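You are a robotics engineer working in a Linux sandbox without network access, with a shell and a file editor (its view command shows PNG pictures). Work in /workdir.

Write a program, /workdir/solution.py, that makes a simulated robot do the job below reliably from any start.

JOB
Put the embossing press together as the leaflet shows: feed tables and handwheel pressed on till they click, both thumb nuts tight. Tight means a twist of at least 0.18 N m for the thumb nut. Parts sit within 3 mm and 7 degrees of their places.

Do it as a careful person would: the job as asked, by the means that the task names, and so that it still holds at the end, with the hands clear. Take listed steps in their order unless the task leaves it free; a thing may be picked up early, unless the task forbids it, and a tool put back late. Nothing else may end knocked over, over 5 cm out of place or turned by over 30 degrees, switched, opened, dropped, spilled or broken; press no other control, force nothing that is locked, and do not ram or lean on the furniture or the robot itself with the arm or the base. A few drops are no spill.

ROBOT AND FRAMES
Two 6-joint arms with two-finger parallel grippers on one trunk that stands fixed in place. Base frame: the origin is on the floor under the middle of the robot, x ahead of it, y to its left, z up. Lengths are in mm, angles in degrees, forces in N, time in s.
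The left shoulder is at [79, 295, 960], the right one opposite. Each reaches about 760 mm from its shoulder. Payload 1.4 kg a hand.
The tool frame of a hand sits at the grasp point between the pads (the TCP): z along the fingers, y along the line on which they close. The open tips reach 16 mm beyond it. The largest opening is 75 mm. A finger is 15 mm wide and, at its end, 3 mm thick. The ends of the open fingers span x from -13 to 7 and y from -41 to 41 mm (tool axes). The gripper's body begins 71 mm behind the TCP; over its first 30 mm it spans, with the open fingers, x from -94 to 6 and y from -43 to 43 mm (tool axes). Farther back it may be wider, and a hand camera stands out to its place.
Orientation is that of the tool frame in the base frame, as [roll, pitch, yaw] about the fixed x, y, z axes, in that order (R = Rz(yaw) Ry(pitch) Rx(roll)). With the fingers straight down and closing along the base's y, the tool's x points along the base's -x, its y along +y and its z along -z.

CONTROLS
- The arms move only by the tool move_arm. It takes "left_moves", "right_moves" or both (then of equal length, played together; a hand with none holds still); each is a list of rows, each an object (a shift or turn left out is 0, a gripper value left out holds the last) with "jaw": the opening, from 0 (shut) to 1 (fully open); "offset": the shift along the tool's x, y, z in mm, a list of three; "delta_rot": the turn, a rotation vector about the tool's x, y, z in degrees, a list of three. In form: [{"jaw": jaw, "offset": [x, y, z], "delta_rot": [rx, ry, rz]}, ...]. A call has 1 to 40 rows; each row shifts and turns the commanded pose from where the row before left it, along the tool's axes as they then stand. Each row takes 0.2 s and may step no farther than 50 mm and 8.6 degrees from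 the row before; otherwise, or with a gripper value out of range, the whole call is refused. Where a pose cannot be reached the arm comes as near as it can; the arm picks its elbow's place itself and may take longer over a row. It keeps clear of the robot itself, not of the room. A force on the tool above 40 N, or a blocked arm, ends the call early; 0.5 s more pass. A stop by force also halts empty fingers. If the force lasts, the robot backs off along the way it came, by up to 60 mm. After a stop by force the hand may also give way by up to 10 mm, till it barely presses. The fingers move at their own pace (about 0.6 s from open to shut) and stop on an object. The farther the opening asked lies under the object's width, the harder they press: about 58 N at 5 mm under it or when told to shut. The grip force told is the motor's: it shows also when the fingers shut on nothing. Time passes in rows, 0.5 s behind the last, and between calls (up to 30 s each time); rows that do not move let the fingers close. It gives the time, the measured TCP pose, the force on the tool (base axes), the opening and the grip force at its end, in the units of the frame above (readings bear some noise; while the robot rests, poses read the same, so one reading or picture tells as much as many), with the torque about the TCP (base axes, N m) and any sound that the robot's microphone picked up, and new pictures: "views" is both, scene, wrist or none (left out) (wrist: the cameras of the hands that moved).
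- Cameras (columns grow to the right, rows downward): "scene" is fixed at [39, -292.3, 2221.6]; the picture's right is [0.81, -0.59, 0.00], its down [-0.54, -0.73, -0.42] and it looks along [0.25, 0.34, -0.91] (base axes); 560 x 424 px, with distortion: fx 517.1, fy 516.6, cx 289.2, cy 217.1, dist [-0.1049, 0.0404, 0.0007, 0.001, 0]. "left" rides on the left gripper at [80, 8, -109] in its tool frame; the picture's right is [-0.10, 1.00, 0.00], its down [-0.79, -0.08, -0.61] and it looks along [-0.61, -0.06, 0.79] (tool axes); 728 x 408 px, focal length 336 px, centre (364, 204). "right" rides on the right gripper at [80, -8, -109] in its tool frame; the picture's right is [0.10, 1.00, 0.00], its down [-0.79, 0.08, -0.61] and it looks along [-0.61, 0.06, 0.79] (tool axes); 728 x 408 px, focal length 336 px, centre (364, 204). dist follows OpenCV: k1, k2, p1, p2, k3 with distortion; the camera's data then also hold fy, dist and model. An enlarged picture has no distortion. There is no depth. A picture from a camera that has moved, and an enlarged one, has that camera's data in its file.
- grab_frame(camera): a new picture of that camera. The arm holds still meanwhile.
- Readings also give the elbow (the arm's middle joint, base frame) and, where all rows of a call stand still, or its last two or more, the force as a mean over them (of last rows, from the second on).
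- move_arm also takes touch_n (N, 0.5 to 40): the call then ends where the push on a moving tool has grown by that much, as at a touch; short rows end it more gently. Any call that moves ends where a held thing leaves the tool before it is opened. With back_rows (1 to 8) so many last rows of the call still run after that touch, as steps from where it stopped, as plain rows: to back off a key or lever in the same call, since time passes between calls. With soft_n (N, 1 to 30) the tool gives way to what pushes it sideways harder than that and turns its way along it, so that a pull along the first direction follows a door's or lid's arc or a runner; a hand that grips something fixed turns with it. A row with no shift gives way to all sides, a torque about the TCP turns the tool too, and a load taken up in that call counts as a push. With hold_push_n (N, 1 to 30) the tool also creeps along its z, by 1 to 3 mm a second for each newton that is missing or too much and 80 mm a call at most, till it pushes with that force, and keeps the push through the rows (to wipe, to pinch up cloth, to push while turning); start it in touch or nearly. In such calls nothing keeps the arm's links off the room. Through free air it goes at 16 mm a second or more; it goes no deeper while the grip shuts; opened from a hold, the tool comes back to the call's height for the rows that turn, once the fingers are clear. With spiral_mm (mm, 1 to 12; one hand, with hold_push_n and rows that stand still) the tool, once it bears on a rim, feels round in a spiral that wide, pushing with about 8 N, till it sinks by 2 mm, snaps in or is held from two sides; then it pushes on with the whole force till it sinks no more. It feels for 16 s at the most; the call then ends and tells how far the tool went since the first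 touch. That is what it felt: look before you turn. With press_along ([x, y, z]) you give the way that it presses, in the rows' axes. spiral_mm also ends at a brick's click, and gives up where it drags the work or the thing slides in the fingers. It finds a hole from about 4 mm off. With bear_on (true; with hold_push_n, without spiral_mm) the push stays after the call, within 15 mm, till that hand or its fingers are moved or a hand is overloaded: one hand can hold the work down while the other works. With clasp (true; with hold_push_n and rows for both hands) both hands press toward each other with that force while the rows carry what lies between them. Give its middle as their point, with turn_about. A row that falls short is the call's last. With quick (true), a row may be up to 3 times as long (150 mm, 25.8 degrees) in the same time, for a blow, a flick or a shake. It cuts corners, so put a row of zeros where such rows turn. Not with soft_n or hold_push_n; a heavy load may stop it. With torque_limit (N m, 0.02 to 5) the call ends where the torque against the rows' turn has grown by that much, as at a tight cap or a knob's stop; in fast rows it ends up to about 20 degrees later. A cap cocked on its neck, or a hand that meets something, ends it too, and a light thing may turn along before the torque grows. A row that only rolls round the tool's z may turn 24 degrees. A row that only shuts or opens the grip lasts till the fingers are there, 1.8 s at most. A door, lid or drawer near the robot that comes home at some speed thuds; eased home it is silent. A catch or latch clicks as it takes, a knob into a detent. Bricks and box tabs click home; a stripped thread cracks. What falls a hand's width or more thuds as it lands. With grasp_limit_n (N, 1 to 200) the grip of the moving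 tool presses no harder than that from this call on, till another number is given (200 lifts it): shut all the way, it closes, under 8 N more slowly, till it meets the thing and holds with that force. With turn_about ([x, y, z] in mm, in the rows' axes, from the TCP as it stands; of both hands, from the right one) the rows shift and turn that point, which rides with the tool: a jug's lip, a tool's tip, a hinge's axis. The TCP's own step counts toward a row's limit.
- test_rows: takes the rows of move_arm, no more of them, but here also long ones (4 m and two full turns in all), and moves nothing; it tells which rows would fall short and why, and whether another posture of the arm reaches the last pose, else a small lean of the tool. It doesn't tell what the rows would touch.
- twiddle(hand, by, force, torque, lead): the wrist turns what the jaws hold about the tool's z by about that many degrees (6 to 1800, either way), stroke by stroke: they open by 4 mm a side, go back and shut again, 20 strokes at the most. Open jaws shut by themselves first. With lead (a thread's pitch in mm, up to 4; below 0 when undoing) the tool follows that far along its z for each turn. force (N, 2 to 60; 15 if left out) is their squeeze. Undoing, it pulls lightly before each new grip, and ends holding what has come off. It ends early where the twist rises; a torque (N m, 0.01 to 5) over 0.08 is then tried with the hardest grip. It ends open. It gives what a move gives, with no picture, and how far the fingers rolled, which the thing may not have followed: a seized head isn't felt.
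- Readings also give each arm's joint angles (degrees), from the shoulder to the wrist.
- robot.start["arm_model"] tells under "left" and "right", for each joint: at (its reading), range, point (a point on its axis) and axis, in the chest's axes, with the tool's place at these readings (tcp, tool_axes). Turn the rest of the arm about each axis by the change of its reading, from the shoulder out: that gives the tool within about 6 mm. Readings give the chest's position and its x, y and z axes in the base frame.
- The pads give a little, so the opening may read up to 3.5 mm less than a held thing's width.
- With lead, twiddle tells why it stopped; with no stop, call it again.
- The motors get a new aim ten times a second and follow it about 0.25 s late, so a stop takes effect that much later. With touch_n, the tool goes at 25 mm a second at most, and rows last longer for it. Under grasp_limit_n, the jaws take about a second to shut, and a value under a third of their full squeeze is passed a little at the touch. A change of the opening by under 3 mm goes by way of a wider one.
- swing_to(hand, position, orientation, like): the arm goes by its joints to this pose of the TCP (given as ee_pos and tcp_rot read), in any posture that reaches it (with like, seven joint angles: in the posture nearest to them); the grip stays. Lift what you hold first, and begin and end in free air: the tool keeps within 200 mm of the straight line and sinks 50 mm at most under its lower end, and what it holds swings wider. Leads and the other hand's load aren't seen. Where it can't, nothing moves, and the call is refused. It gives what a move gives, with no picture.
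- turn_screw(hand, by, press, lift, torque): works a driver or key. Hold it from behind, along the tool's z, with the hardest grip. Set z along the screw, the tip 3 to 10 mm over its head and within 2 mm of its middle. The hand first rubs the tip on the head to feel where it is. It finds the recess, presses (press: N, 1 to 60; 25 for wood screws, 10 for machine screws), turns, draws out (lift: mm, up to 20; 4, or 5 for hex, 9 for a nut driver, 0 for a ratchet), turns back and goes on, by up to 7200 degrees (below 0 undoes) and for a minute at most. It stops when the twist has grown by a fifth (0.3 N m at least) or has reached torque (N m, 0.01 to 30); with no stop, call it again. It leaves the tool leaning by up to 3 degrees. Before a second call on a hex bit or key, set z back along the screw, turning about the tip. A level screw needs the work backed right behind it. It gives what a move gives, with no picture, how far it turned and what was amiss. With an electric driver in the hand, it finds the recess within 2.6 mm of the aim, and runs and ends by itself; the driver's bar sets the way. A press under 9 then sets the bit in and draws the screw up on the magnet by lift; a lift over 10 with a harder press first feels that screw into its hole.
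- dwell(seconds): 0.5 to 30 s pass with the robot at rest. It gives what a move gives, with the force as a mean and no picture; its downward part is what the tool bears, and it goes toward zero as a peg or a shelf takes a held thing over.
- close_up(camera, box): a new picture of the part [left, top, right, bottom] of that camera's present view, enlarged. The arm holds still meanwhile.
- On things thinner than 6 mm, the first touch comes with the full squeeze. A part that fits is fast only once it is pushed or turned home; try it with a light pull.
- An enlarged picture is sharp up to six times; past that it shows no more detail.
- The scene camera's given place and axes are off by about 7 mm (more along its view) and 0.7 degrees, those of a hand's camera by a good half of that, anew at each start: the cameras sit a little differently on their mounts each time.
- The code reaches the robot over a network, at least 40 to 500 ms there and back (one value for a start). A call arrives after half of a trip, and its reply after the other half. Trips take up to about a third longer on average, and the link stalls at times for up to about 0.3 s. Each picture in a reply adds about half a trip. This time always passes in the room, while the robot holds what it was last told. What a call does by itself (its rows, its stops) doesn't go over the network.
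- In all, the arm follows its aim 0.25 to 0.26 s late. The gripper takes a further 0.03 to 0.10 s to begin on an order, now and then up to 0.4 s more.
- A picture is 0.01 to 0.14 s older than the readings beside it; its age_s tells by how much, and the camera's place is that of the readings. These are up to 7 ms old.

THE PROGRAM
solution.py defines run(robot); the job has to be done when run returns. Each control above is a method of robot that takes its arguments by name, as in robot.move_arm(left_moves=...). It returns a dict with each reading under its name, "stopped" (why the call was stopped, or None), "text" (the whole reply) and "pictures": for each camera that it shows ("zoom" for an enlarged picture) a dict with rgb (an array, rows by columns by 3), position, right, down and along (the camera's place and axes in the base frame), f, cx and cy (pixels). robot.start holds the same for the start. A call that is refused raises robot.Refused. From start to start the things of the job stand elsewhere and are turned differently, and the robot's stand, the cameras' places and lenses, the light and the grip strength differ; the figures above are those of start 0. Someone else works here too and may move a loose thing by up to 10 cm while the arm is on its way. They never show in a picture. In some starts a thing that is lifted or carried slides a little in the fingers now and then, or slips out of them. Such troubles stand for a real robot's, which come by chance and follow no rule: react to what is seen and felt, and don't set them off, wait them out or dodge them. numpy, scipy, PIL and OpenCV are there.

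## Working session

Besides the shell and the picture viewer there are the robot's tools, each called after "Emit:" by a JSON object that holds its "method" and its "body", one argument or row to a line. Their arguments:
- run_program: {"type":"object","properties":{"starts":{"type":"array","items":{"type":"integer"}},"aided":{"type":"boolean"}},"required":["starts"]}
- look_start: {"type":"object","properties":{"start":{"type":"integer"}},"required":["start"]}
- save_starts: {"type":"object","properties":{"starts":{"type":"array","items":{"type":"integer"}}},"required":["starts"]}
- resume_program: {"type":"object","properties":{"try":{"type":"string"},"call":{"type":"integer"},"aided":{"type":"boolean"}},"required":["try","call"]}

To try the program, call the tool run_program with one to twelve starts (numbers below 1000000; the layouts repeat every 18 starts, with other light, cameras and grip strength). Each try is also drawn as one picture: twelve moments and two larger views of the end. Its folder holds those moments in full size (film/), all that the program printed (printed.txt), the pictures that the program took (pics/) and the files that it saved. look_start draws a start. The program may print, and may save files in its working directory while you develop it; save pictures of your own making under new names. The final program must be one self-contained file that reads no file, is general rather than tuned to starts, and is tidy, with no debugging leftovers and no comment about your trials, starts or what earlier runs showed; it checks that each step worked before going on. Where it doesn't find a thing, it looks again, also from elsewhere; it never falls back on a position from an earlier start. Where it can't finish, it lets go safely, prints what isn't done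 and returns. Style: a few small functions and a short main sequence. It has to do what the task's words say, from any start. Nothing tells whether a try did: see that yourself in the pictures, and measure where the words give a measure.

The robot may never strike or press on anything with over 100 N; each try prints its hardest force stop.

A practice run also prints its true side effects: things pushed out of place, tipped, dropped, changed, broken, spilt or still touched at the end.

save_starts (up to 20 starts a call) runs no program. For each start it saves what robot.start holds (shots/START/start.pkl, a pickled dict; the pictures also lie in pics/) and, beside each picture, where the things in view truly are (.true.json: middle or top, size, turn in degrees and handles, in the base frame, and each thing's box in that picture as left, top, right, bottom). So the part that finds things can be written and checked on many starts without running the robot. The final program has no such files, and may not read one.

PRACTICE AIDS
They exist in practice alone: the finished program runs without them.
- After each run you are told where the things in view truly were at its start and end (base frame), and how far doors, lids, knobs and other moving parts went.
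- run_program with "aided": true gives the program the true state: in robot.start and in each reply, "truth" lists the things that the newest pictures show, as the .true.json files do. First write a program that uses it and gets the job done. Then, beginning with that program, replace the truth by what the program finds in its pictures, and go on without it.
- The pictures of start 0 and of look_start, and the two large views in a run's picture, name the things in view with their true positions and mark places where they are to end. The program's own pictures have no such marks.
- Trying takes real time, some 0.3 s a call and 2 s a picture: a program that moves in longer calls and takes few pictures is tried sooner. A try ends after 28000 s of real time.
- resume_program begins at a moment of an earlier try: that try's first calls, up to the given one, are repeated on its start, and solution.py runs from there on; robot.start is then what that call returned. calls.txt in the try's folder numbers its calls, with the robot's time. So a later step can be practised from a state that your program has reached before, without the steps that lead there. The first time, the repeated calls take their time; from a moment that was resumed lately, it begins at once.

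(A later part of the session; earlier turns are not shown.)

```bash
cd /workdir; wc src/*; cat src/10_geometry.py src/20_vision.py src/30_search.py
```

```text
  223  1336  9904 src/10_geometry.py
  136   953  7009 src/20_vision.py
  221  1461 10968 src/30_search.py
  251  1606 13142 src/40_hand.py
  163  1202  8039 src/50_plan.py
  193  1303 10386 src/60_scene.py
  262  1849 14009 src/70_handling.py
  329  1713 14467 src/80_fitting.py
  126   459  4411 src/90_main.py
 1904 11882 92335 total
"""Puts the embossing press together.

Every part is a union of convex solids. The solids serve twice: their edges are
fitted to the hand cameras' pictures, and they keep planned hand poses clear.
Poses are 4x4 matrices in the base frame, in mm; angles are in degrees.
"""
from contextlib import suppress
from dataclasses import dataclass
from functools import lru_cache
from itertools import islice, product
from typing import Callable

import cv2
import numpy as np
from scipy.optimize import least_squares
from scipy.spatial import ConvexHull
from scipy.spatial.transform import Rotation


# ---------------------------------------------------------------- poses and solids

def pose(p=(0, 0, 0), R=np.eye(3)):
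    T = np.eye(4)
    T[:3, :3], T[:3, 3] = R, p
    return T


def shift(x=0, y=0, z=0):
    return pose((x, y, z))


def spin(vector):
    """The rotation by a vector in radians, as a pose."""
    return pose(R=cv2.Rodrigues(np.asarray(vector, float))[0])


def turn(axis, degrees):
    return spin(np.eye(3)["xyz".index(axis)] * np.radians(degrees))


def inv(T):
    return pose(-T[:3, :3].T @ T[:3, 3], T[:3, :3].T)


def apply(T, points):
    return np.asarray(points, float) @ T[:3, :3].T + T[:3, 3]


def gap(A, B):
    """The shift and the turn (radians) that lead from pose B to pose A, in base axes."""
    return np.r_[A[:3, 3] - B[:3, 3], Rotation.from_matrix(A[:3, :3] @ B[:3, :3].T).as_rotvec()]


def nudge(T, step):
    return pose(T[:3, 3] + step[:3], spin(step[3:])[:3, :3] @ T[:3, :3])


def moved(T, by):
    return pose(by) @ T


def unit(v):
    return v / (np.linalg.norm(v, axis=-1, keepdims=True) + 1e-12)


def heading(T):
    return np.degrees(np.arctan2(T[1, 0], T[0, 0]))


def apart(A, B):
    """The distance and the angle between two poses."""
    way = gap(A, B)
    return np.linalg.norm(way[:3]), np.degrees(np.linalg.norm(way[3:]))


def box(x0, x1, y0, y1, z0, z1):
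    return np.array(list(product((x0, x1), (y0, y1), (z0, z1))), float)


def ring(radius, z, x=0, y=0, sides=28):
    a = np.arange(sides) * 2 * np.pi / sides
    return np.c_[x + radius * np.cos(a), y + radius * np.sin(a), np.full(sides, float(z))]


def rod(radius, z0, z1, x=0, y=0, sides=28):
    return np.vstack([ring(radius, z, x, y, sides) for z in (z0, z1)])


def along_x(points):
    return points[:, [2, 0, 1]]


def prism(x0, x1, outline):
    return np.array([(x, y, z) for x in (x0, x1) for y, z in outline], float)


def paired(solids):
    return solids + [s * [-1, -1, 1] for s in solids]


class Shape:
    """Convex solids and lines drawn on them, with sample points along all their edges."""

    def __init__(self, solids, lines=(), spacing=1.5):
        self.solids, self.lines, self.planes, edges = solids, lines, [], []
        self.corners = np.vstack([*solids, *(points for points, _ in lines)])
        self.middle, self.half = (self.corners.min(0) + self.corners.max(0)) / 2, np.ptp(self.corners, axis=0) / 2
        self.radius = np.linalg.norm(self.half)
        for corners in solids:
            hull = ConvexHull(corners)
            normals = hull.equations[:, :3]
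            self.planes.append(np.unique(hull.equations.round(5) + 0.0, axis=0))
            edges += [(*corners[np.delete(hull.simplices[f], k)], normals[f], normals[g])
                      for (f, k), g in np.ndenumerate(hull.neighbors)
                      if g > f and normals[f] @ normals[g] < 0.9999]
        edges += [(points[i - 1], points[i], normal, normal) for points, normal in lines
                  for i in range(len(points) == 2, len(points))]
        samples = [(a + (b - a) * (k + 0.5) / n, unit(b - a), left, right) for a, b, left, right in edges
                   for n in [max(1, round(np.linalg.norm(b - a) / spacing))] for k in range(n)]
        P, D, A, B = np.array(samples, float).transpose(1, 0, 2)
        cos = (A * B).sum(1, keepdims=True)
        over_a = self.depth(P + 0.05 * A - 0.15 * unit(B - cos * A)) > 0
        over_b = self.depth(P + 0.05 * B - 0.15 * unit(A - cos * B)) > 0
        beyond = self.depth(P + 0.1 * (A + B)) > 0
        real = ~(over_a | over_b | beyond) | ((over_a != over_b) & beyond)
        self.points, self.runs, self.faces = P[real], D[real], (A[real], B[real])
        self.round = ((cos > 0.86) & (cos < 0.9999))[real, 0]

    def depth(self, points):
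        """How deep the points lie inside; below zero outside."""
        inside = [-(points @ q[:, :3].T + q[:, 3]).max(-1) for q in self.planes]
        return np.max(inside + [np.full(points.shape[:-1], -1e3)], axis=0)

    def hides(self, eye, points, grown=-0.12):
        hidden = np.zeros(len(points), bool)
        for q in self.planes:
            rate = (points - eye) @ q[:, :3].T + 1e-12
            t = (grown - q[:, :3] @ eye - q[:, 3]) / rate
            hidden |= np.where(rate < 0, t, 0).max(1) < np.where(rate > 0, t, 1).min(1).clip(max=1)
        return hidden

    def edges_from(self, eye, outline_only=False):
        """The indices of the edge samples that show from a point."""
        a, b = (((eye - self.points) * normal).sum(1) > 0 for normal in self.faces)
        facing = np.flatnonzero(np.where(self.round | outline_only, a != b, a | b))
        return facing[~self.hides(eye, self.points[facing])]


def joined(pieces):
    """One shape from several (shape, pose)."""
    return Shape([apply(T, corners) for shape, T in pieces for corners in shape.solids],
                 [(apply(T, points), T[:3, :3] @ normal) for shape, T in pieces for points, normal in shape.lines], spacing=2)


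def clearance(shape, T, obstacles, enough=12):
    """The smallest distance from a shape to any of the (shape, pose) obstacles, up to `enough`."""
    for other, U in obstacles:
        if np.linalg.norm(apply(T, shape.middle) - apply(U, other.middle)) < shape.radius + other.radius + enough:
            for a, b, relative in ((shape, other, inv(U) @ T), (other, shape, inv(T) @ U)):
                points = apply(relative, a.points)
                points = points[(np.abs(points - b.middle) < b.half + max(enough, 0)).all(1)]
                enough = min(enough, -b.depth(points).max(initial=-enough))
    return enough


# ---------------------------------------------------------------- the kit and the gripper
# The frame's origin is under the middle of its base; x runs along the rollers, z up.

def frame_shape():
    half = [box(44.1, 56, -21.5, 21.5, 12, 25.2),
            np.vstack([rod(3, 77.2, 94, 50, 13.5, 16), ring(1.6, 96, 50, 13.5, 16)])]
    for s in (1, -1):
        half += [prism(44.1, 56, [(s * 5.5, 25.2), (s * 21.5, 25.2), (s * 21.5, 77.2), (s * 7.5, 77.2), (s * 5.5, 75.2)]),
                 prism(44.1, 56, [(s * 21.5, 12), (s * 30, 12), (s * 21.5, 34)]),
                 box(s * 29.7, s * 32.5, 13.6, 60.6, 12, 16.5),
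                 box(-29.7, 29.7, 37.1 + s * 20.7, 37.1 + s * 23.5, 12, 16.5)]
    return Shape([box(-62, 62, -66, 66, 0.7, 12)] + paired(half), spacing=2)


ROLLER = [along_x(rod(14.25, -36.1, 36.1)), along_x(rod(8, -43, 43))]
STUB = [along_x(rod(7.9, 63, 66)), along_x(np.vstack([rod(4, 66, 76.4), ring(2.8, 77.9)]))]
SHAPES = {
    "frame": frame_shape(),
    "table": Shape([box(-29, 29, -20, 20, -15.2, 15.2)]),
    "steel": Shape(ROLLER + [along_x(rod(5, -62, 63))] + STUB),
    "stub": Shape(STUB),
    "brass": Shape(ROLLER + [along_x(rod(5, -62, 62))]),
    "block": Shape([box(-6.9, 6.9, -4.6, 4.6, -9.15, 9.15)] + paired([box(6.9, 10.4, -9.65, 9.65, -5.5, 5.5)]), spacing=1),
    "bridge": Shape([box(-64, 64, -21.9, 21.9, 0, 7.9)] + paired([box(45.5, 54.5, -4.3, 4.3, -11.6, 0)]),
                    [(ring(3.5, 7.9, 50 * s, 13.5 * s, 16), (0, 0, 1)) for s in (1, -1)]),
    "nut": Shape([apply(turn("z", 15), rod(14.1, -5.85, 5.85, sides=12)), rod(6.9, -10, -5.85)],
                 [(ring(3.4, 5.85, sides=12), (0, 0, 1)), (ring(3.4, -10, sides=12), (0, 0, -1))], spacing=1),
    "wheel": Shape([along_x(apply(turn("z", 11.25), np.vstack([rod(23.85, -8.6, 6.6, sides=16), ring(23.5, 8.6, sides=16)])))],
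                   [(along_x(ring(4.3, -8.6)), (-1, 0, 0)), (along_x(ring(9, 9.3)), (1, 0, 0))]),
    "board": Shape([box(-110, 110, -285, 285, -6, 0)], spacing=5),
    "bench": Shape([box(-900, 900, -900, 900, -200, -6)], spacing=900),
    "berth": Shape([box(-68, 68, -72, 72, 0, 46), box(-68, 68, -28, 28, 46, 102), box(68, 84, -12, 12, 18, 42)],
                   spacing=5),      # the press with room to spare
    "rest": Shape([rod(38, 0, 14, sides=12)], spacing=6),
    "leaflet": Shape([np.array([(24, 309, -6), (-133, 699, -6), *((x, y, z) for x, y in ((203, 381), (46, 771)) for z in (-6, 260))])],
                     spacing=15),
    "trunk": Shape([box(0, 166, -700, 700, 785, 864), rod(72, 860, 1100, 60, 300, 12), rod(72, 860, 1100, 60, -300, 12)], spacing=15),
}

TRUNK = SHAPES["trunk"], np.eye(4)

FINGER_LINES = [[(7, 1.95, 13), (7.4, 5.15, -6)], [(7.4, 5.9, -12), (7.4, 16, -36)],
                [(-15.7, 0.6, 9), (-37.6, 0.6, -25)], [(6, 0.6, 15), (6, 2.6, 15)]]
FINGER_SECTIONS = [(15, -4, 2.5), (-9, -26, 5.7), (-35, -62, 15.5), (-46, -94, 20.5), (-60, -94, 21)]  # z, back, thickness


def on_both_fingers(points, opening):
    return [(np.array(points, float) + [0, opening / 2, 0]) * [1, s, 1] for s in (1, -1)]


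@lru_cache(None)
def gripper_shape(*openings, whole=False):
    """The room that the fingers take at these openings, and their body; the whole hand also has the camera and the wrist."""
    sections = [list(product((7.3, back), (0, thick), (z,))) for z, back, thick in FINGER_SECTIONS]
    fingers = [np.vstack(places) for a, b in zip(sections, sections[1:])
               for places in zip(*(on_both_fingers(a + b, opening) for opening in openings))]
    rest = [box(0, 104, -24, 24, -135, -100), box(-82, -6, -38, 38, -240, -100)] if whole else []
    return Shape(fingers + [box(-94, 0, -43, 43, -100, -54)] + rest, spacing=4)


# ---------------------------------------------------------------- fitting shapes to pictures

class View:
    """A hand camera's picture. `eye` is the camera's pose; `screens` are (shape, pose) that hide things."""

    def __init__(self, picture, eye, screens=()):
        self.rgb, self.f, self.eye, self.screens = picture["rgb"], picture["f"], eye, list(screens)
        self.centre = np.array([picture["cx"], picture["cy"]]) - 0.5
        self.size = np.array(self.rgb.shape[1::-1])
        self.image = np.log(cv2.GaussianBlur(self.rgb.astype(np.float32), (0, 0), 0.7) + 25)
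        self.cache = {}

    def pixels(self, points):
        local = apply(inv(self.eye), points)
        return self.f * local[..., :2] / np.maximum(local[..., 2:], 1) + self.centre

    def ray(self, pixel):
        return unit(self.eye[:3, :3] @ np.r_[(pixel - self.centre) / self.f, 1])

    def shows(self, points, screens=()):
        u = self.pixels(points)
        free = (u > 3).all(1) & (u < self.size - 4).all(1)
        for shape, T in [*self.screens, *screens]:
            if free.any():
                free[free] = ~shape.hides(apply(inv(T), self.eye[:3, 3]), apply(inv(T), points[free]), 0.5)
        return free

    def edges(self, shape, T, screens=(), outline_only=False):
        """The visible edge samples: their indices, pixels and normals in the picture."""
        k = shape.edges_from(apply(inv(T), self.eye[:3, 3]), outline_only)
        k = k[self.shows(apply(T, shape.points[k]), screens)]
        u = self.pixels(apply(T, shape.points[k]))
        run = unit(self.pixels(apply(T, shape.points[k] + 0.1 * shape.runs[k])) - u)
        return k, u, run[:, ::-1] * [-1, 1]

    def steps(self, u, normals, reach):
        """Where the colour steps along each normal, and by how much."""
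        r = np.arange(-reach - 2, reach + 3)
        profile = 0
        for aside in (-1.5, 0, 1.5):
            grid = ((u + aside * normals[:, ::-1] * [1, -1])[:, None] + r[:, None] * normals[:, None]).astype(np.float32)
            profile = profile + cv2.remap(self.image, grid, None, cv2.INTER_LINEAR, borderMode=cv2.BORDER_REPLICATE) / 3
        slope = np.linalg.norm(profile[:, 2:] - profile[:, :-2], axis=2)
        a, b, c = slope[:, :-2], slope[:, 1:-1], slope[:, 2:]
        peak = (b > a) & (b >= c)
        return r[2:-2] + peak * 0.5 * (a - c) / np.minimum(a - 2 * b + c, -1e-9), peak * b


PAD = 160   # pixels round the edge maps


@dataclass
class Fit:
    T: np.ndarray
    score: float = 0.0
    weight: np.ndarray = None   # how firmly the picture fixes the pose
    count: int = 0              # of the edge samples in view


def best(fits):
    return max(fits, key=lambda found: found.score)


def direction(normals, bins):
    return np.round(np.arctan2(normals[:, 1], normals[:, 0]) / np.pi * bins).astype(int) % bins


def fit(view, shape, T, doubt=(20, 20, 20, 10, 10, 10), axes=np.eye(3), screens=(), ranges=(6, 3.5, 2, 1.2),
        contrast=0.12, outline_only=False, expected=None):
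    """Pull a shape's edges onto the picture's. `doubt` is the spread of the expected pose along and about `axes`."""
    expected = T if expected is None else expected
    both = np.kron(np.eye(2), axes)
    prior = both @ np.diag(12 / np.r_[doubt[:3], np.radians(doubt[3:])] ** 2) @ both.T
    R, eye = view.eye[:3, :3], view.eye[:3, 3]
    for spread in ranges:
        k, start, normals = view.edges(shape, T, screens, outline_only)
        if len(k) < 12:
            return Fit(T)
        at, strength = view.steps(start, normals, int(2.5 * spread) + 1)
        strength = strength ** 2 / (strength ** 2 + contrast ** 2)
        for _ in range(5):
            points = apply(T, shape.points[k])
            off = at - ((view.pixels(points) - start) * normals).sum(1)[:, None]
            pull = strength * np.exp(-0.5 * (off / spread) ** 2)
            chosen = np.arange(len(k)), pull.argmax(1)
            local = (points - eye) @ R
            rate = (np.c_[normals, -(normals * local[:, :2]).sum(1) / local[:, 2]] * view.f / local[:, 2:]) @ R.T
            J = np.c_[rate, np.cross(points - T[:3, 3], rate)]
            weighted = J.T * pull[chosen] / spread ** 2
            T = nudge(T, np.linalg.solve(weighted @ J + prior, weighted @ off[chosen] + prior @ gap(expected, T)))
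    return Fit(T, pull[chosen].mean(), weighted @ J, len(k))


def edge_maps(view, bins=8):
    """For each direction of a normal, how much of an edge lies near each pixel."""
    if "edges" not in view.cache:
        gx, gy = (cv2.Sobel(view.image, -1, k, 1 - k) / 4 for k in (1, 0))
        maps = []
        for a in np.arange(bins) * np.pi / bins:
            across, along = (np.linalg.norm(gx * np.cos(b) + gy * np.sin(b), axis=2) for b in (a, a + np.pi / 2))
            m = np.maximum(across - 1.5 * along, 0).astype(np.float32) ** 2
            maps.append(cv2.GaussianBlur(cv2.dilate(m / (m + 0.15 ** 2), np.ones((3, 3))), (0, 0), 1.5))
        view.cache["edges"] = np.pad(maps, ((0, 0), (PAD, PAD), (PAD, PAD)))
    return view.cache["edges"]


def slide(view, shape, T, reach, screens=()):
    """Shift a shape across the picture, by up to `reach` mm, to where its edges match best."""
    eye, centre = view.eye[:3, 3], apply(T, shape.middle)
    maps, reach = edge_maps(view), min(int(reach * view.f / np.linalg.norm(centre - eye)), PAD)
    _, u, normals = view.edges(shape, T, screens)
    every = len(u) // 250 + 1
    votes = np.zeros((2 * reach + 1,) * 2, np.float32)
    for (x, y), b in zip(u[::every].round().astype(int) + PAD, direction(normals[::every], len(maps))):
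        votes += maps[b, y - reach:y + reach + 1, x - reach:x + reach + 1]
    y, x = np.unravel_index(votes.argmax(), votes.shape)
    swing = spin(np.cross(unit(centre - eye), view.ray(view.pixels(centre) + [x - reach, y - reach])))
    return Fit(pose(eye) @ swing @ pose(-eye) @ T, votes.max() / max(len(u[::every]), 12))


def refit(view, shape, T):
    """Fit a shape again from nearer, farther and tipped, lest it has caught on the wrong edges."""
    ray, right = unit(T[:3, 3] - view.eye[:3, 3]), view.eye[:3, 0]
    starts = [nudge(T, np.r_[ray * depth, right * np.radians(tip)]) for depth, tip in product((0, -12, 12), (0, -4, 4))]
    return best(fit(view, shape, slide(view, shape, start, 10).T, (12, 12, 12, 5, 5, 5)) for start in starts)


def locate(view, shape, T, reach, screens=(), doubt=None):
    """Find a shape that lies within `reach` mm of its expected pose; far searches also try it rolled and nearer or farther."""
    doubt = doubt or ((6, 6, 6, 2.5, 2.5, 3) if reach > 8 else (6, 6, 6, 1.2, 1.2, 2))
    ray = unit(apply(T, shape.middle) - view.eye[:3, 3])
    tries = product((0, -5, 5), (0, -4, 4)) if reach > 8 else [(0, 0)]
    slid = [slide(view, shape, nudge(T, np.r_[ray * depth, ray * np.radians(roll)]), reach, screens) for depth, roll in tries]
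    return best(fit(view, shape, start.T, doubt, screens=screens) for start in sorted(slid, key=lambda found: -found.score)[:3])


# ---------------------------------------------------------------- searching pictures

BOARD_HEIGHT = 766
LEVEL = np.eye(4)
SURE = 0.45     # the score from which a fit near the expected pose counts
CELL = 2.5      # mm, of the map of the table
MAP = np.stack(np.meshgrid(np.arange(150, 750, CELL), np.arange(-550, 550, CELL), BOARD_HEIGHT, indexing="ij"), -1)[:, :, 0]


def silhouette(view, things):
    """The pixels that these (shape, pose) cover."""
    mask = np.zeros(view.rgb.shape[:2], np.uint8)
    for shape, T in things:
        for corners in shape.solids:
            cv2.fillConvexPoly(mask, cv2.convexHull(view.pixels(apply(T, corners)).clip(-9999, 9999).astype(np.int32)), 1)
    return mask


def from_above(view, known=()):
    """The picture's colours on the map, and where on the map neither the hand nor a known thing is in the way."""
    free, u = cv2.erode(1 - silhouette(view, [*view.screens, *known]), np.ones((7, 7))), view.pixels(MAP).astype(np.float32)
    return cv2.remap(view.image, u, None, cv2.INTER_LINEAR), cv2.remap(free, u, None, cv2.INTER_NEAREST) > 0


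def blur(mask, mm):
    return cv2.GaussianBlur(mask.astype(np.float32), (0, 0), mm / CELL)


def peak(heat):
    return MAP[np.unravel_index(heat.argmax(), heat.shape)]


def on_board(points, board, margin=0):
    return (np.abs(apply(inv(board), points)[..., :2]) < SHAPES["board"].half[:2] + margin).all(-1)


def spot_board(view):
    """The dark rectangle on the bright table."""
    colours, free = from_above(view)
    if free.mean() < 0.1:
        return Fit(np.eye(4))
    light = colours.mean(2) - np.percentile(colours.mean(2)[free], 90)
    grey = free & (np.ptp(colours - np.median(colours[free], axis=0), axis=2) < 0.22)
    dark = (grey & (light < -0.4) & (light > -1.3)) * 1.0 - (grey & (light > -0.3))
    fits = []
    for yaw in (-8, 0, 8):
        T = pose(MAP.mean((0, 1))) @ turn("z", yaw)
        pattern = 2.0 * on_board(MAP, T) - on_board(MAP, T, 40)
        heat = cv2.filter2D(dark, -1, pattern, borderType=cv2.BORDER_CONSTANT)
        fits.append(fit_board(view, pose(peak(heat)) @ turn("z", yaw)))
    return max(fits, key=lambda f: f.score)


def fit_board(view, T):
    return fit(view, SHAPES["board"], T, (40, 40, 30, 5, 5, 5), ranges=(20, 14, 9, 6, 4, 2.5, 1.5), contrast=0.5, outline_only=True)


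def board_colour(view, board):
    colours, free = from_above(view)
    bare = free & on_board(MAP, board, -8)
    return np.median(colours[bare] if bare.any() else view.image.reshape(-1, 3), axis=0)


def tinted(tint, colours, light):
    """Which colours have a tint. They count from the board's colour, and their light from that of the surroundings."""
    red, green, blue = np.moveaxis(colours, -1, 0)
    grey = np.ptp(colours, axis=-1) < 0.25
    return {"teal": np.minimum(green, blue) - red > 0.21,
            "purple": (red - green > 0.1) & (blue - green > 0.12),
            "yellow": (red - blue > 0.45) & (green - blue > 0.25),
            "black": grey & (light < -0.3),
            "pale": grey & (light > 0.2)}[tint]


def blobs(view, name, board, known, count):
    """The places near the board where most of a kind's colour lies together."""
    look, (colours, free) = LOOKS[name], from_above(view, known)
    inside, light = on_board(MAP, board), colours.mean(2) * free
    for area in (inside & free, ~inside & free):
        light[area] -= np.median(light[area]) if area.any() else 0
    light -= (cv2.medianBlur((128 + 80 * light).clip(0, 255).astype(np.uint8), 41) - 128.0) / 80
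    if look.tint == "pale":     # on the white table, shaded faces show it
        light = np.where(inside | (light < -0.7), light, 1.7 * abs(light))
    near = on_board(MAP, board, 190) & (np.linalg.norm(MAP - view.eye[:3, 3], axis=2) < 400 + 3 * look.size)
    mask = tinted(look.tint, colours - board_colour(view, board), light) & free & near
    mask = cv2.morphologyEx(mask.astype(np.uint8), cv2.MORPH_OPEN, np.ones((3, 3) if look.size > 30 else (2, 2)))
    heat = (blur(mask, look.size / 3) - blur(mask, look.size)) * (0.6 + 0.4 * blur(on_board(MAP, board, 70), 30))
    for _ in range(count):
        if heat.max() < 0.1:
            return
        place, eye = peak(heat), view.eye[:3, 3]
        heat[np.linalg.norm(MAP - place, axis=2) < max(look.size, 30)] = 0
        yield place + (eye - place) * look.middle / (eye - place)[2]


def lying(shape, R, floor):
    """The pose of a shape that is turned so and touches the floor, over the origin."""
    return shift(z=floor - apply(R, shape.corners)[:, 2].min()) @ R


def floor_gap(shape, T, board):
    """How far a shape hangs over the board or the table; below zero it is sunk in."""
    corners = apply(T, shape.corners)
    return (corners[:, 2] - board[2, 3] + 6 * ~on_board(corners, board)).min()


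def raised_along_sight(view, T, by):
    sight = T[:3, 3] - view.eye[:3, 3]
    return moved(T, sight * by / sight[2])


def merit(view, shape, found, screens):
    """A fit's score, weighed by how clearly the colour steps across its outline, all round and where it is weakest."""
    _, u, normals = view.edges(shape, found.T, screens, outline_only=True)
    if len(u) < 12:
        return 0

    def step(image, pixels):
        sides = cv2.remap(image, np.float32([u + pixels * normals, u - pixels * normals]), None, cv2.INTER_NEAREST,
                          borderMode=cv2.BORDER_REPLICATE)
        return np.linalg.norm((1.0 * sides[0] - sides[1]).reshape(len(u), -1), axis=1)

    width = max(2.5, view.f / 260)
    outer = step(silhouette(view, [(shape, found.T)]), width) > 0
    contrast = np.minimum(step(view.image, width), step(view.image, 0.6 * width))[outer] ** 2
    support, bins = contrast / (contrast + 0.2 ** 2), direction(normals[outer], 4)
    parts = [support[bins == b].mean() for b in set(bins) if np.mean(bins == b) > 0.12]
    return found.score * (support.mean() + min(parts)) / 2 if parts else 0


def recognise(view, name, shape, place, board, known):
    """The best fit of a shape near a place, of all the ways in which it can lie."""
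    eye, look, slid = view.eye[:3, 3], LOOKS[name], []
    floor = board[2, 3] - (0 if on_board(place, board, 15) else 6)
    for rest, period in look.rests:
        for yaw in np.arange(0, period, 10 if shape.radius > 60 else 15):
            T = lying(shape, turn("z", yaw) @ rest, floor)
            middle = apply(T, shape.middle)
            T = moved(T, place + (eye - place) * (middle - place)[2] / (eye - place)[2] - middle)
            slid.append(slide(view, shape, T, look.size / 2, known))
    fits = [fit(view, shape, start.T, (12, 12, 12, 9, 9, 9), screens=known, ranges=(9, 6, 3.5, 2, 1.2))
            for start in sorted(slid, key=lambda found: -found.score)[:12]]
    return max(fits, key=lambda found: merit(view, shape, found, known))


def in_sight(view, shape, found):
    """The share of a fitted shape's edges that nothing hides."""
    return found.count / len(shape.edges_from(apply(inv(found.T), view.eye[:3, 3])))


def belief(view, name, found, known, grey):
    """From 1 up, a fit is as clear as a good one of its kind, mostly in sight and filled with its kind's colour."""
    shape, look = SHAPES[name], LOOKS[name]
    colours = view.image[silhouette(view, [(shape, found.T)]) > silhouette(view, view.screens)] - grey
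    if not found.count or not len(colours):
        return 0
    seen, share = in_sight(view, shape, found), tinted(look.tint, colours, colours.mean(1)).mean()
    return merit(view, shape, found, known) / look.clear * min(1, seen / 0.9) * min(1, share / look.share)


def lettering(view, frame):
    """Evidence that the maker's name is on the side of the frame that the leaflet shows in front."""
    evidence, spots = 0, np.array(list(product(np.arange(-55, 55, 0.7), [66], (5, 6, 7, 8))))
    for side in (-1, 1):
        face = apply(frame, spots * [1, side, 1])
        facing, shown = unit(view.eye[:3, 3] - face.mean(0)) @ frame[:3, 1] * side, view.shows(face)
        if facing > 0.2 and shown.mean() > 0.8:
            red, green, _ = cv2.remap(view.image, view.pixels(face[shown]).astype(np.float32)[None], None, cv2.INTER_LINEAR)[0].T
            teal, out = green - red, abs(spots[shown, 0])
            lettered = np.mean(teal[out < 24] < 0.55 * np.median(teal[out > 33])) > 0.12
            evidence += facing * (-side if lettered else side)
    return evidence


def cap_outward(view, wheel):
    """The wheel's pose with its cap on the side that the picture shows it on, and whether that is plain to see."""
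    facing = unit(view.eye[:3, 3] - wheel[:3, 3]) @ wheel[:3, 0]
    face = apply(wheel, along_x(np.vstack([ring(r, 9 * np.sign(facing), sides=4 * r) for r in range(1, 19)])))
    red, green, blue = cv2.remap(view.image, view.pixels(face).astype(np.float32)[None], None, cv2.INTER_LINEAR)[0].T
    purple, middle = red + blue - 2 * green, np.linalg.norm(face - face.mean(0), axis=1) < 12.5
    plain = np.mean(abs(purple[middle] - np.median(purple[~middle])) > 0.5 * np.median(purple[~middle]))
    return wheel @ turn("z", 180 * ((plain > 0.3) != (facing > 0))), abs(facing) * view.shows(face).mean() > 0.3


def stub_outward(view, roller):
    """The steel roller's pose with its stub at the end that the picture shows it on, and whether that is plain to see."""
    stub, ends, evidence = SHAPES["stub"], [roller, roller @ turn("z", 180)], []
    for T in ends:
        barrel = [(SHAPES["brass"], T)]
        found = fit(view, stub, T, (1.5, 1, 1, 1, 1, 1), T[:3, :3], barrel, (3.5, 2, 1.2))
        evidence.append(merit(view, stub, found, barrel) * in_sight(view, stub, found))
    return ends[np.argmax(evidence)], np.ptp(evidence) > 0.09


@dataclass
class Look:
    """How a kind of thing looks when it lies about."""
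    tint: str
    size: float
    middle: float           # the height of its middle over the board
    clear: float = 0.5      # the merit of a good fit
    share: float = 0.8      # of its pixels that have the tint
    rests: tuple = ()       # the ways it can lie, each with the turn after which it looks the same
    sure: float = SURE
    ends: Callable = None   # tells which way round it lies


LOOKS = {
    "frame": Look("teal", 110, 25, rests=[(LEVEL, 180)]),
    "bridge": Look("teal", 60, 15, 0.55, 0.7, [(LEVEL, 180)]),
    "wheel": Look("purple", 45, 24, 0.5, 0.9, [(LEVEL, 360)], ends=cap_outward),
    "nut": Look("purple", 28, 9, 0.42, 0.85, [(LEVEL, 30), (turn("x", 31), 360)]),
    "brass": Look("yellow", 45, 14, 0.4, 0.5, [(LEVEL, 180)]),
    "steel": Look("pale", 50, 14, 0.36, 0.35, [(LEVEL, 360)], sure=0.33, ends=stub_outward),
    "table": Look("pale", 50, 15, 0.48, 0.65, [(LEVEL, 180), (turn("x", 10), 360), (turn("y", 9), 360)]),
    "block": Look("black", 24, 9, 0.42, 0.45, [(LEVEL, 180), (turn("x", 30), 360), (turn("y", 40), 360), (turn("y", 90), 180),
                                               (turn("x", 90), 180)]),
    "rest": Look("yellow", 45, 10),
}
```

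```bash
cd /workdir; cat src/40_hand.py src/50_plan.py
```

```text
# ---------------------------------------------------------------- the arms

UP = np.array([0, 0, 1.0])
DOWN = turn("y", 180)
LIMITS = np.array([(-140, 140), (-88, 118), (38, 175), (-88, 88), (-88, 88), (-118, 118)])  # a straighter elbow is unsteady
STRETCHED = np.where(LIMITS == 38, 28, LIMITS)      # where nothing else reaches
FRICTION = np.array([0.27, 0.85, 0.4, 0.45, 0.45, 0.42])   # degrees by which a moving joint trails its aim
STIFFNESS = np.array([80, 80, 80, 10, 10, 10]) * 1000      # N mm a radian
TRAVEL_HEIGHT = BOARD_HEIGHT + 150


class Trouble(Exception):
    """Something went wrong that a fresh try may mend."""


class Misfit(Trouble):
    """A part has to be taken out of the press again."""


class Lost(Trouble):
    """A part has to be looked for again."""

    def __init__(self, part, reason):
        super().__init__(reason)
        self.part = part


def tool_pose(q, shoulder):
    """Forward kinematics. Joints: swivel, shoulder, elbow, wrist pitch, wrist tilt, roll."""
    return (pose(shoulder) @ turn("z", q[0]) @ shift(20) @ turn("y", q[1]) @ shift(z=264) @ turn("y", q[2])
            @ shift(-60, 0, 245) @ turn("y", q[3]) @ shift(z=74) @ turn("x", q[4]) @ turn("z", q[5]) @ shift(44, 0, 166.7))


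def joints(T, shoulder):
    """Inverse kinematics for one pose or an array of them."""
    x, z = T[..., :3, 0], T[..., :3, 2]
    wrist = T[..., :3, 3] - 44 * x - 166.7 * z - shoulder
    swivel = np.arctan2(wrist[..., 1], wrist[..., 0])
    c, s = np.cos(swivel), np.sin(swivel)
    tilt = np.arcsin(np.clip(z[..., 0] * s - z[..., 1] * c, -1, 1))
    pitch = np.arctan2(z[..., 0] * c + z[..., 1] * s, z[..., 2]) % (2 * np.pi)
    out = np.hypot(wrist[..., 0], wrist[..., 1]) - 20 - 74 * np.sin(pitch)
    up = wrist[..., 2] - 74 * np.cos(pitch)
    forearm = np.hypot(60, 245)
    bend = np.arccos(np.clip((out ** 2 + up ** 2 - 264 ** 2 - forearm ** 2) / (2 * 264 * forearm), -1, 1))
    lift = np.arctan2(out, up) - np.arctan2(forearm * np.sin(bend), 264 + forearm * np.cos(bend))
    elbow = bend + np.arctan2(60, 245)
    ahead = np.stack([c * np.cos(pitch), s * np.cos(pitch), -np.sin(pitch)], -1)
    roll = np.arctan2((np.cross(ahead, x) * z).sum(-1), (ahead * x).sum(-1))
    return np.degrees(np.stack([swivel, lift, elbow, pitch - lift - elbow, tilt, roll], -1))


def between(A, B, step, swing):
    """Poses on the straight way from A to B, at most `step` mm and `swing` degrees apart."""
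    way = gap(B, A)
    count = int(max(np.linalg.norm(way[:3]) / step, np.degrees(np.linalg.norm(way[3:])) / swing) - 1e-6) + 1
    return [nudge(A, way * (k + 1) / count) for k in range(count)]


class Hand:
    """One arm. `read` and `aim` are the poses that its motors report and were told; `pose` is where it truly is."""

    def __init__(self, robot, side):
        self.robot, self.side, self.sign = robot, side, 1 if side == "left" else -1
        self.shoulder = np.array([60, 300 * self.sign, 960.0])
        self.bias, self.trim = np.zeros(6), np.zeros(6)     # by joint: of the readings, and of the commands
        self.held, self.parked = None, False
        self.heard, self.clicks = "", 0     # the sounds since it last took a part, and all the clicks that have held
        self.note(robot.start)
        self.aim = self.read
        self.mount_camera(robot.start["pictures"][side])

    def note(self, reply):
        position, rotation, self.torque, self.width, self.squeeze = (
            reply[f"{self.side}_{key}"] for key in ("ee_pos", "tcp_rot", "torque", "grip_width", "grasp_force"))
        self.read = pose(position, Rotation.from_euler("xyz", rotation, degrees=True).as_matrix())
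        return self.listen(reply)

    def listen(self, reply):
        sounds = "".join(line for line in reply["text"].splitlines() if line.startswith("heard"))
        self.heard += sounds
        self.clicks += sounds.count("snap") - sounds.count("pop")
        return reply

    def mount_camera(self, picture):
        """Find how the camera sits from where it sees the fingers."""
        axes = Rotation.from_matrix(np.c_[picture["right"], picture["down"], picture["along"]]).as_matrix()
        nominal = inv(self.read) @ pose(picture["position"], axes)
        lines = [(line, (1, 0, 0)) for points in FINGER_LINES for line in on_both_fingers(points, self.width)]
        view, fingers = View(picture, nominal), Shape([], lines, spacing=0.7)
        found = best(fit(view, fingers, shift(x, y), (4, 4, 4, 0.03, 0.03, 0.03), ranges=(8, 5, 3, 2, 1.2))
                     for x, y in product((-4, 0, 4), repeat=2))
        self.mount = inv(found.T) @ nominal
        self.focal, self.half = picture["f"], np.array([picture["cx"], picture["cy"]])

    @property
    def q(self):
        return joints(self.read, self.shoulder)

    @property
    def pose(self):
        return tool_pose(self.q + self.bias, self.shoulder)

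    def solve(self, T):
        """The joint readings at which the tool truly has a pose."""
        return joints(T, self.shoulder) - self.bias

    def reading_for(self, T):
        return tool_pose(self.solve(T), self.shoulder)

    def margin(self, T, limits=LIMITS):
        """How many degrees the joints have to spare at a pose; below zero it is out of reach."""
        q = self.solve(T)
        return np.minimum(q - limits[:, 0], limits[:, 1] - q).min(-1)

    def meets_trunk(self, T):
        return clearance(gripper_shape(75, whole=True), self.reading_for(T), [TRUNK], 3) < 3

    def leant(self, T, degrees):
        """The pose with its fingers leant away from the shoulder."""
        return nudge(T, np.r_[0, 0, 0, unit(np.cross(T[:3, 3] - self.shoulder, UP)) * np.radians(degrees)])

    def raised(self, T, height=TRAVEL_HEIGHT):
        """The pose over T at a height, leant as far as the wrist needs."""
        options = np.array([self.leant(moved(T, UP * max(0, height - T[2, 3])), lean) for lean in range(0, 60, 3)])
        return options[self.margin(options).clip(max=3).argmax()]

    def column(self, T):
        """The way up from a pose to the height of travel."""
        return [self.raised(T, height) for height in np.arange(TRAVEL_HEIGHT, T[2, 3] + 8, -16)[::-1]]

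    def viewpoint(self, target, yaw, distance):
        """A high pose from which the camera sees the target past the fingers."""
        options = []
        for lean, aside, scale in product(range(-10, 60, 10), (0, 20, -20, 45, -45), (1, 0.85, 1.15)):
            R = pose(R=self.leant(pose(target) @ turn("z", yaw + aside) @ DOWN, lean)[:3, :3])
            T = moved(R, target - apply(R @ self.mount, unit(np.array([0, -0.2, 1])) * distance * scale))
            if T[2, 3] >= TRAVEL_HEIGHT and self.margin(T) > 4:
                options.append(((lean / 25) ** 2 + (aside / 20) ** 2 + abs(scale - 1) / 0.15, T))
        return next((T for _, T in sorted(options, key=lambda option: option[0]) if not self.meets_trunk(T)), None)

    @property
    def empty(self):
        return not self.held or self.width < min(KINDS[self.held.kind].widths.values()) - 6

    @property
    def clicked(self):
        return self.heard.rfind("snap") > self.heard.rfind("pop")

    def check(self, reply):
        if reply["stopped"] or (self.held and self.empty):
            raise Trouble(f"the {self.side} arm: {reply['stopped'] or 'the part has slipped out'}")

    def follow(self, aims=(), opening=None, rest=0, **options):
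        """Command the tool through these aims."""
        aims = [*aims, *[aims[-1] if aims else self.aim] * rest]
        while aims:
            aims = [T for A, B in zip([self.aim, *aims], aims) for T in between(A, B, 45, 8.4)]
            chunk, aims = aims[:40], aims[40:]
            steps = [gap(inv(A) @ B, np.eye(4)) for A, B in zip([self.aim, *chunk], chunk)]
            rows = [{"offset": s[:3].round(3).tolist(), "delta_rot": np.degrees(s[3:]).round(4).tolist()} for s in steps]
            if opening is not None:
                rows[0]["jaw"] = float(np.clip(opening / 75, 0, 1))
            reply = self.note(self.robot.move_arm(**{f"{self.side}_moves": rows}, **options))
            self.aim = self.read if reply["stopped"] or "out of reach" in reply["text"] else chunk[-1]
            self.check(reply)

    def jaws(self, opening, force=200):
        self.follow(opening=opening, rest=3, grasp_limit_n=force)

    def give(self, q, force=(0, 0, 0), torque=(0, 0, 0)):
        """How far the soft joints must be led for the tool to bear its load and push with a force (N) and a torque (N mm)."""
        T = tool_pose(q, self.shoulder)
        weight = UP * (KINDS[self.held.kind].weight if self.held else 0)
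        lever = T[:3, :3] @ self.held.grip[:3, 3] if self.held else np.zeros(3)
        rates = np.array([gap(tool_pose(q + 0.01 * e, self.shoulder), T) for e in np.eye(6)]) / np.radians(0.01)
        return np.degrees(rates @ np.r_[weight + force, np.cross(lever, weight) + torque] / STIFFNESS)

    def glide(self, goals, step=3, swing=3, push=(0, 0, 0), **options):
        """Move through true poses, each joint led by its friction, its load and a push."""
        path = self.solve(np.array([T for A, B in zip([self.pose, *goals], goals) for T in between(A, B, step, swing)]))
        lead = joints(self.aim, self.shoulder) - self.q - self.trim - self.give(self.q)
        strained, lead = lead - lead.clip(-FRICTION, FRICTION), lead.clip(-FRICTION, FRICTION)
        aims = []
        for k, change in enumerate(np.diff([self.q, *path], axis=0)):
            lead, share = (lead + 4 * change).clip(-FRICTION, FRICTION), min(1, (k + 1) / 2)
            effort = self.give(path[k], share * np.array(push)) + (1 - share) * strained
            aims.append(tool_pose(path[k] + self.trim + lead + effort, self.shoulder))
        self.follow(aims, **options)

    def land(self, T, tries=1, way=UP, up=7, side=3, tolerance=0.5):
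        """Come to a pose exactly: always from the same side, and again with what was missed added."""
        top = moved(T, way * up + side * unit(np.cross(UP, T[:3, 3] - self.shoulder)))
        for _ in range(tries):
            far = apart(top, self.pose)[0] > 14
            self.glide(between(self.pose, top, 15 if far else 5, 5) + between(top, T, 2.5, 2), 16, 6)
            miss = gap(T, self.pose)
            if np.linalg.norm(miss[:3]) > 14:
                raise Trouble(f"the {self.side} hand is held up")
            self.trim += 0.5 * (self.solve(T) - self.q)
            along = miss[:3] @ way
            if np.abs(miss[:3] - way * along).max() < tolerance and abs(along) < 2 and apart(T, self.pose)[1] < 1:
                return

    def rise(self):
        if self.pose[2, 3] < TRAVEL_HEIGHT - 15:
            self.glide(self.column(self.pose), 17, 8)

    def travel(self, T, opening=None):
        """Go by the joints to a high pose. The last, absolute command makes the aim certain again."""
        self.rise()
        a, b, self.parked = self.q + self.bias, joints(T, self.shoulder), False
        path = [self.raised(tool_pose(q, self.shoulder)) for q in np.linspace(a, b, int((abs(a - b) / [4, 4, 4, 6, 6, 7.5]).max()) + 2)[1:]]
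        self.follow([self.reading_for(P) for P in path], opening)
        aim, self.trim = self.reading_for(T), np.zeros(6)
        with suppress(self.robot.Refused):
            reply = self.note(self.robot.swing_to(hand=self.side, position=aim[:3, 3].tolist(),
                                                  orientation=Rotation.from_matrix(aim[:3, :3]).as_euler("xyz", True).tolist()))
            self.aim = self.read if reply["stopped"] else aim
            self.check(reply)

    def descend(self, T, opening=None, **landing):
        """Travel to over a pose, unless the hand is there already, and come down to it."""
        column = self.column(T)[::-1] or [T]
        distance, degrees = apart(T, self.pose)
        if opening or distance > 30 or degrees > 8:
            self.travel(column[0], opening)
            if column[2:]:
                self.glide(column[1:-1], 17, 8)
        self.land(T, **landing)

    def park(self):
        if not self.parked:
            self.travel(shift(230, 440 * self.sign, 980) @ turn("z", 30 * self.sign) @ DOWN)
            self.parked = True

    def look(self, points=None, border=25):
        """A picture, enlarged around these points if any are given."""
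        eye = self.pose @ self.mount
        if points is None:
            picture = self.listen(self.robot.grab_frame(camera=self.side))["pictures"][self.side]
        else:
            local = apply(inv(eye), points)
            u = np.clip(self.focal * local[:, :2] / np.maximum(local[:, 2:], 1), -self.half, self.half)
            reach = self.half * np.clip(((np.ptp(u, axis=0) / 2 + border) / self.half).max(), 0.2, 0.98)
            centre = self.half + np.clip((u.min(0) + u.max(0)) / 2, reach - self.half, self.half - reach)
            area = np.r_[centre - reach, centre + reach].round().astype(int).tolist()
            picture = self.listen(self.robot.close_up(camera=self.side, box=area))["pictures"]["zoom"]
        return View(picture, eye, [(gripper_shape(round(self.width)), self.pose)])


# ---------------------------------------------------------------- choosing grasps

@dataclass
class Kind:
    """How a kind of part is held and put in. Heights count from its seat, along the way in."""
    widths: dict        # by the yaw of the fingers' closing line, 0 for the part's y
    centres: list       # the points that the pads may close on
    shifts: tuple       # of the grasp, across the closing line
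    stances: list       # turns that leave the part looking the same
    entry: float = 0    # where it first meets the press
    sunk: float = 0     # where it is surely in
    release: float = 0  # where the fingers let go
    weight: float = 0   # N
    slack: float = 7    # by how much the fingers open to let go
    roll: float = 0     # where the wrist had best stand at the seat, to turn it from there
    way: tuple = (0, 0, 1)
    comfort: float = 13         # the cost of a move from which it is better laid down and taken anew
    skews: tuple = (0,)         # by how much the closing fingers may have to swivel it
    twists: tuple = (LEVEL,)    # the turns with which it may be found in its seat
    tilts: tuple = (-50, 50)    # of the grasps with which it hangs well and the camera sees it go in


HALF_TURNS = [np.eye(4), turn("z", 180)]
ROLLS = [turn("x", a) for a in (0, 12, -12, 24, -24)]
KINDS = {
    "frame": Kind({90: 11.9}, [(50, 0, 57), (-50, 0, 57)], (0,), [np.eye(4)], weight=15.8, slack=20, tilts=(-40, 40)),
    "table": Kind({0: 40, 90: 58}, [(0, 0, 2)], (0, 9, -9), HALF_TURNS, 4.5, 2, slack=12),
    "steel": Kind({0: 28}, [(0, 0, 2.5)], (0, -10, 10, 20), ROLLS, 54, 45, 22, 2.5, comfort=26),
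    "block": Kind({90: 21, 0: 20}, [(0, 0, 2), (0, 0, 4.5)], (0,),
                  [a @ b for a in HALF_TURNS for b in (np.eye(4), turn("x", 180))], 42, 38.5, 6.5,
                  twists=[turn("y", a) for a in (0, 8, -8)]),
    "brass": Kind({0: 28}, [(0, 0, 0)], (0, -10, 10, 20), [a @ b for a in HALF_TURNS for b in ROLLS], 25, 16, -1, 2.3, comfort=26),
    "bridge": Kind({0: 43.8}, [(0, 0, 5)], (0,), HALF_TURNS, 19, 15, weight=1.2, skews=(0, 20, -20), tilts=(0, 40)),
    "nut": Kind({0: 27}, [(0, 0, 1), (0, 0, 3.5)], (0,), [turn("z", a) for a in range(0, 360, 30)], 10, 8.2, 4,
                slack=17, roll=-85, twists=[turn("z", a) for a in (0, 10, 20)], tilts=(-20, 10)),
    "wheel": Kind({0: 47}, [(0, 0, 0)], (0,), [turn("x", a) for a in np.arange(0, 360, 22.5)], 12, 6, slack=14, way=(1, 0, 0)),
}
PAD_CENTRE = 9      # mm ahead of the TCP
TURNING_GRIP = turn("y", -15) @ DOWN @ shift(z=-11.3)    # on a nut; it puts the wrist right over the stud
HOVER = 42          # mm over a grasp, where the hand takes its last look


@dataclass(eq=False)
class Part:
    kind: str
    T: np.ndarray
    grip: np.ndarray = None     # its pose in the tool's axes while a hand holds it
    seat: np.ndarray = None     # its pose in the frame's axes once it is in
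    laid: int = 0               # how often it has been laid down

    @property
    def shape(self):
        return SHAPES[self.kind]


@dataclass
class Grasp:
    T: np.ndarray       # the tool in the part's axes
    width: float
    tilt: float = 0
    skew: float = 0
    cost: float = 0

    @property
    def opening(self):
        return min(75, self.width + 14 + abs(self.skew) // 2)

    @property
    def take(self):
        """The tool in the part's axes before the fingers close."""
        return turn("z", self.skew) @ self.T


@dataclass
class Move:
    """Which hand takes a part how, from which pose to which."""
    cost: float = np.inf
    hand: Hand = None
    part: Part = None
    grasp: Grasp = None
    start: np.ndarray = None
    goal: np.ndarray = None
    seat: np.ndarray = None     # the goal in the frame's axes, if it is a seat


@lru_cache(None)
def grasps(name):
    kind = KINDS[name]
    return [Grasp(pose(centre) @ turn("z", yaw + side) @ shift(-forward) @ turn("y", tilt) @ DOWN @ shift(z=-PAD_CENTRE),
                  width, tilt, skew, abs(forward) / 15 + abs(skew) / 4 + (centre[2] - kind.centres[0][2]) * 0.8)
            for (yaw, width), centre, side, forward, tilt, skew
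            in product(kind.widths.items(), kind.centres, (0, 180), kind.shifts, range(-180, 180, 10), kind.skews)]


def working_grasps(name):
    low, high = KINDS[name].tilts
    return [grasp for grasp in grasps(name) if low <= grasp.tilt <= high and (name != "block" or grasp.width > 20)]


def stroke(hand, nut):
    """The longest run of tool poses, clockwise round a nut, that a hand reaches."""
    tools = np.array([nut @ turn("z", -yaw) @ TURNING_GRIP for yaw in np.arange(0, 720, 7.5)])
    runs = np.flatnonzero(np.diff(np.r_[False, hand.margin(tools) > 4, False])).reshape(-1, 2)
    return max((list(tools[first:last]) for first, last in runs), key=len, default=[])


def strain(hand, tools, lifts, roll=0):
    """What it costs an arm to take each of these poses and to lift it; infinite where it can't."""
    poses = np.array([pose(lift) @ tools for lift in lifts])
    margin, least = (hand.margin(poses, limits).min(0) for limits in (LIMITS, STRETCHED))
    lean = np.degrees(np.arccos(-tools[..., 2, 2].clip(-1, 1)))
    cost = ((16 - margin).clip(min=0) / 8) ** 2 + (lean / 28) ** 2 + 3 * abs(tools[..., 2, 1])
    cost += ((hand.solve(tools)[..., 5] - roll) / (35 if roll else 150)) ** 2
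    return np.where((least < 3) | (lean > 65), np.inf, cost)


def crowding(hand, poses, openings, obstacles):
    """What it costs a hand to pass these poses among the obstacles; infinite if it can't."""
    room = 7
    for T in poses:
        room = clearance(gripper_shape(*openings, whole=True), T, obstacles, room)
        if room < 0 or hand.meets_trunk(T):
            return np.inf
    return ((7 - room) / 2.5) ** 2 + 4 * max(0, 1.5 - room)


def roomiest(hand, tools, costs, limit, lifts, openings, obstacles):
    """Of these tool poses, the one that costs least with its crowding, if under the limit."""
    choice = np.inf, None
    for k in np.argsort(costs)[:12]:
        if costs[k] < min(limit, choice[0]):
            poses = [moved(tools[k], lift) for lift in lifts]
            poses.append(hand.raised(poses[-1], poses[-1][2, 3] + 45))
            choice = min(choice, (costs[k] + crowding(hand, poses, openings, obstacles), k), key=lambda c: c[0])
    return choice


def plan_move(part, choices, goals, prices, lifts, obstacles, limit=np.inf, roll=0):
    """The cheapest way to take a part, by one of these grasps, to one of these goals. Each hand has its prices for the goals."""
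    kind, goals, takeoff, options = KINDS[part.kind], np.reshape(goals, (-1, 4, 4)), [0 * UP, 18 * UP, HOVER * UP], []
    starts, tools = part.T @ np.array(kind.stances), np.array([grasp.T for grasp in choices])[:, None]
    for hand, price in prices.items() if len(goals) else ():
        picks = strain(hand, starts @ np.array([grasp.take for grasp in choices])[:, None], takeoff)
        usable = np.flatnonzero(picks.min(1) < limit)
        costs = strain(hand, goals @ tools[usable], lifts, roll) + price
        for twist in (-roll, -2 * roll) if roll else ():
            costs += 8 * (hand.margin(goals @ turn("z", -twist) @ tools[usable], STRETCHED) < 8)
        for k, there in zip(usable, costs):
            options.append((choices[k].cost + picks[k].min() + there.min(), hand, choices[k], picks[k], there))
    move = Move()
    for least, hand, grasp, here, there in sorted(options, key=lambda option: option[0]):
        spare = min(limit, move.cost) - grasp.cost
        if least - grasp.cost >= spare:
            break
        b, goal = roomiest(hand, goals @ grasp.T, there, spare - here.min(), lifts,
                           (grasp.width, grasp.width + kind.slack), obstacles)
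        if b < spare:
            a, start = roomiest(hand, starts @ grasp.take, here, spare - b, takeoff, (grasp.width, grasp.opening), obstacles)
            if a + b < spare:
                move = Move(grasp.cost + a + b, hand, part, grasp, starts[start], goals[goal])
    return move
```

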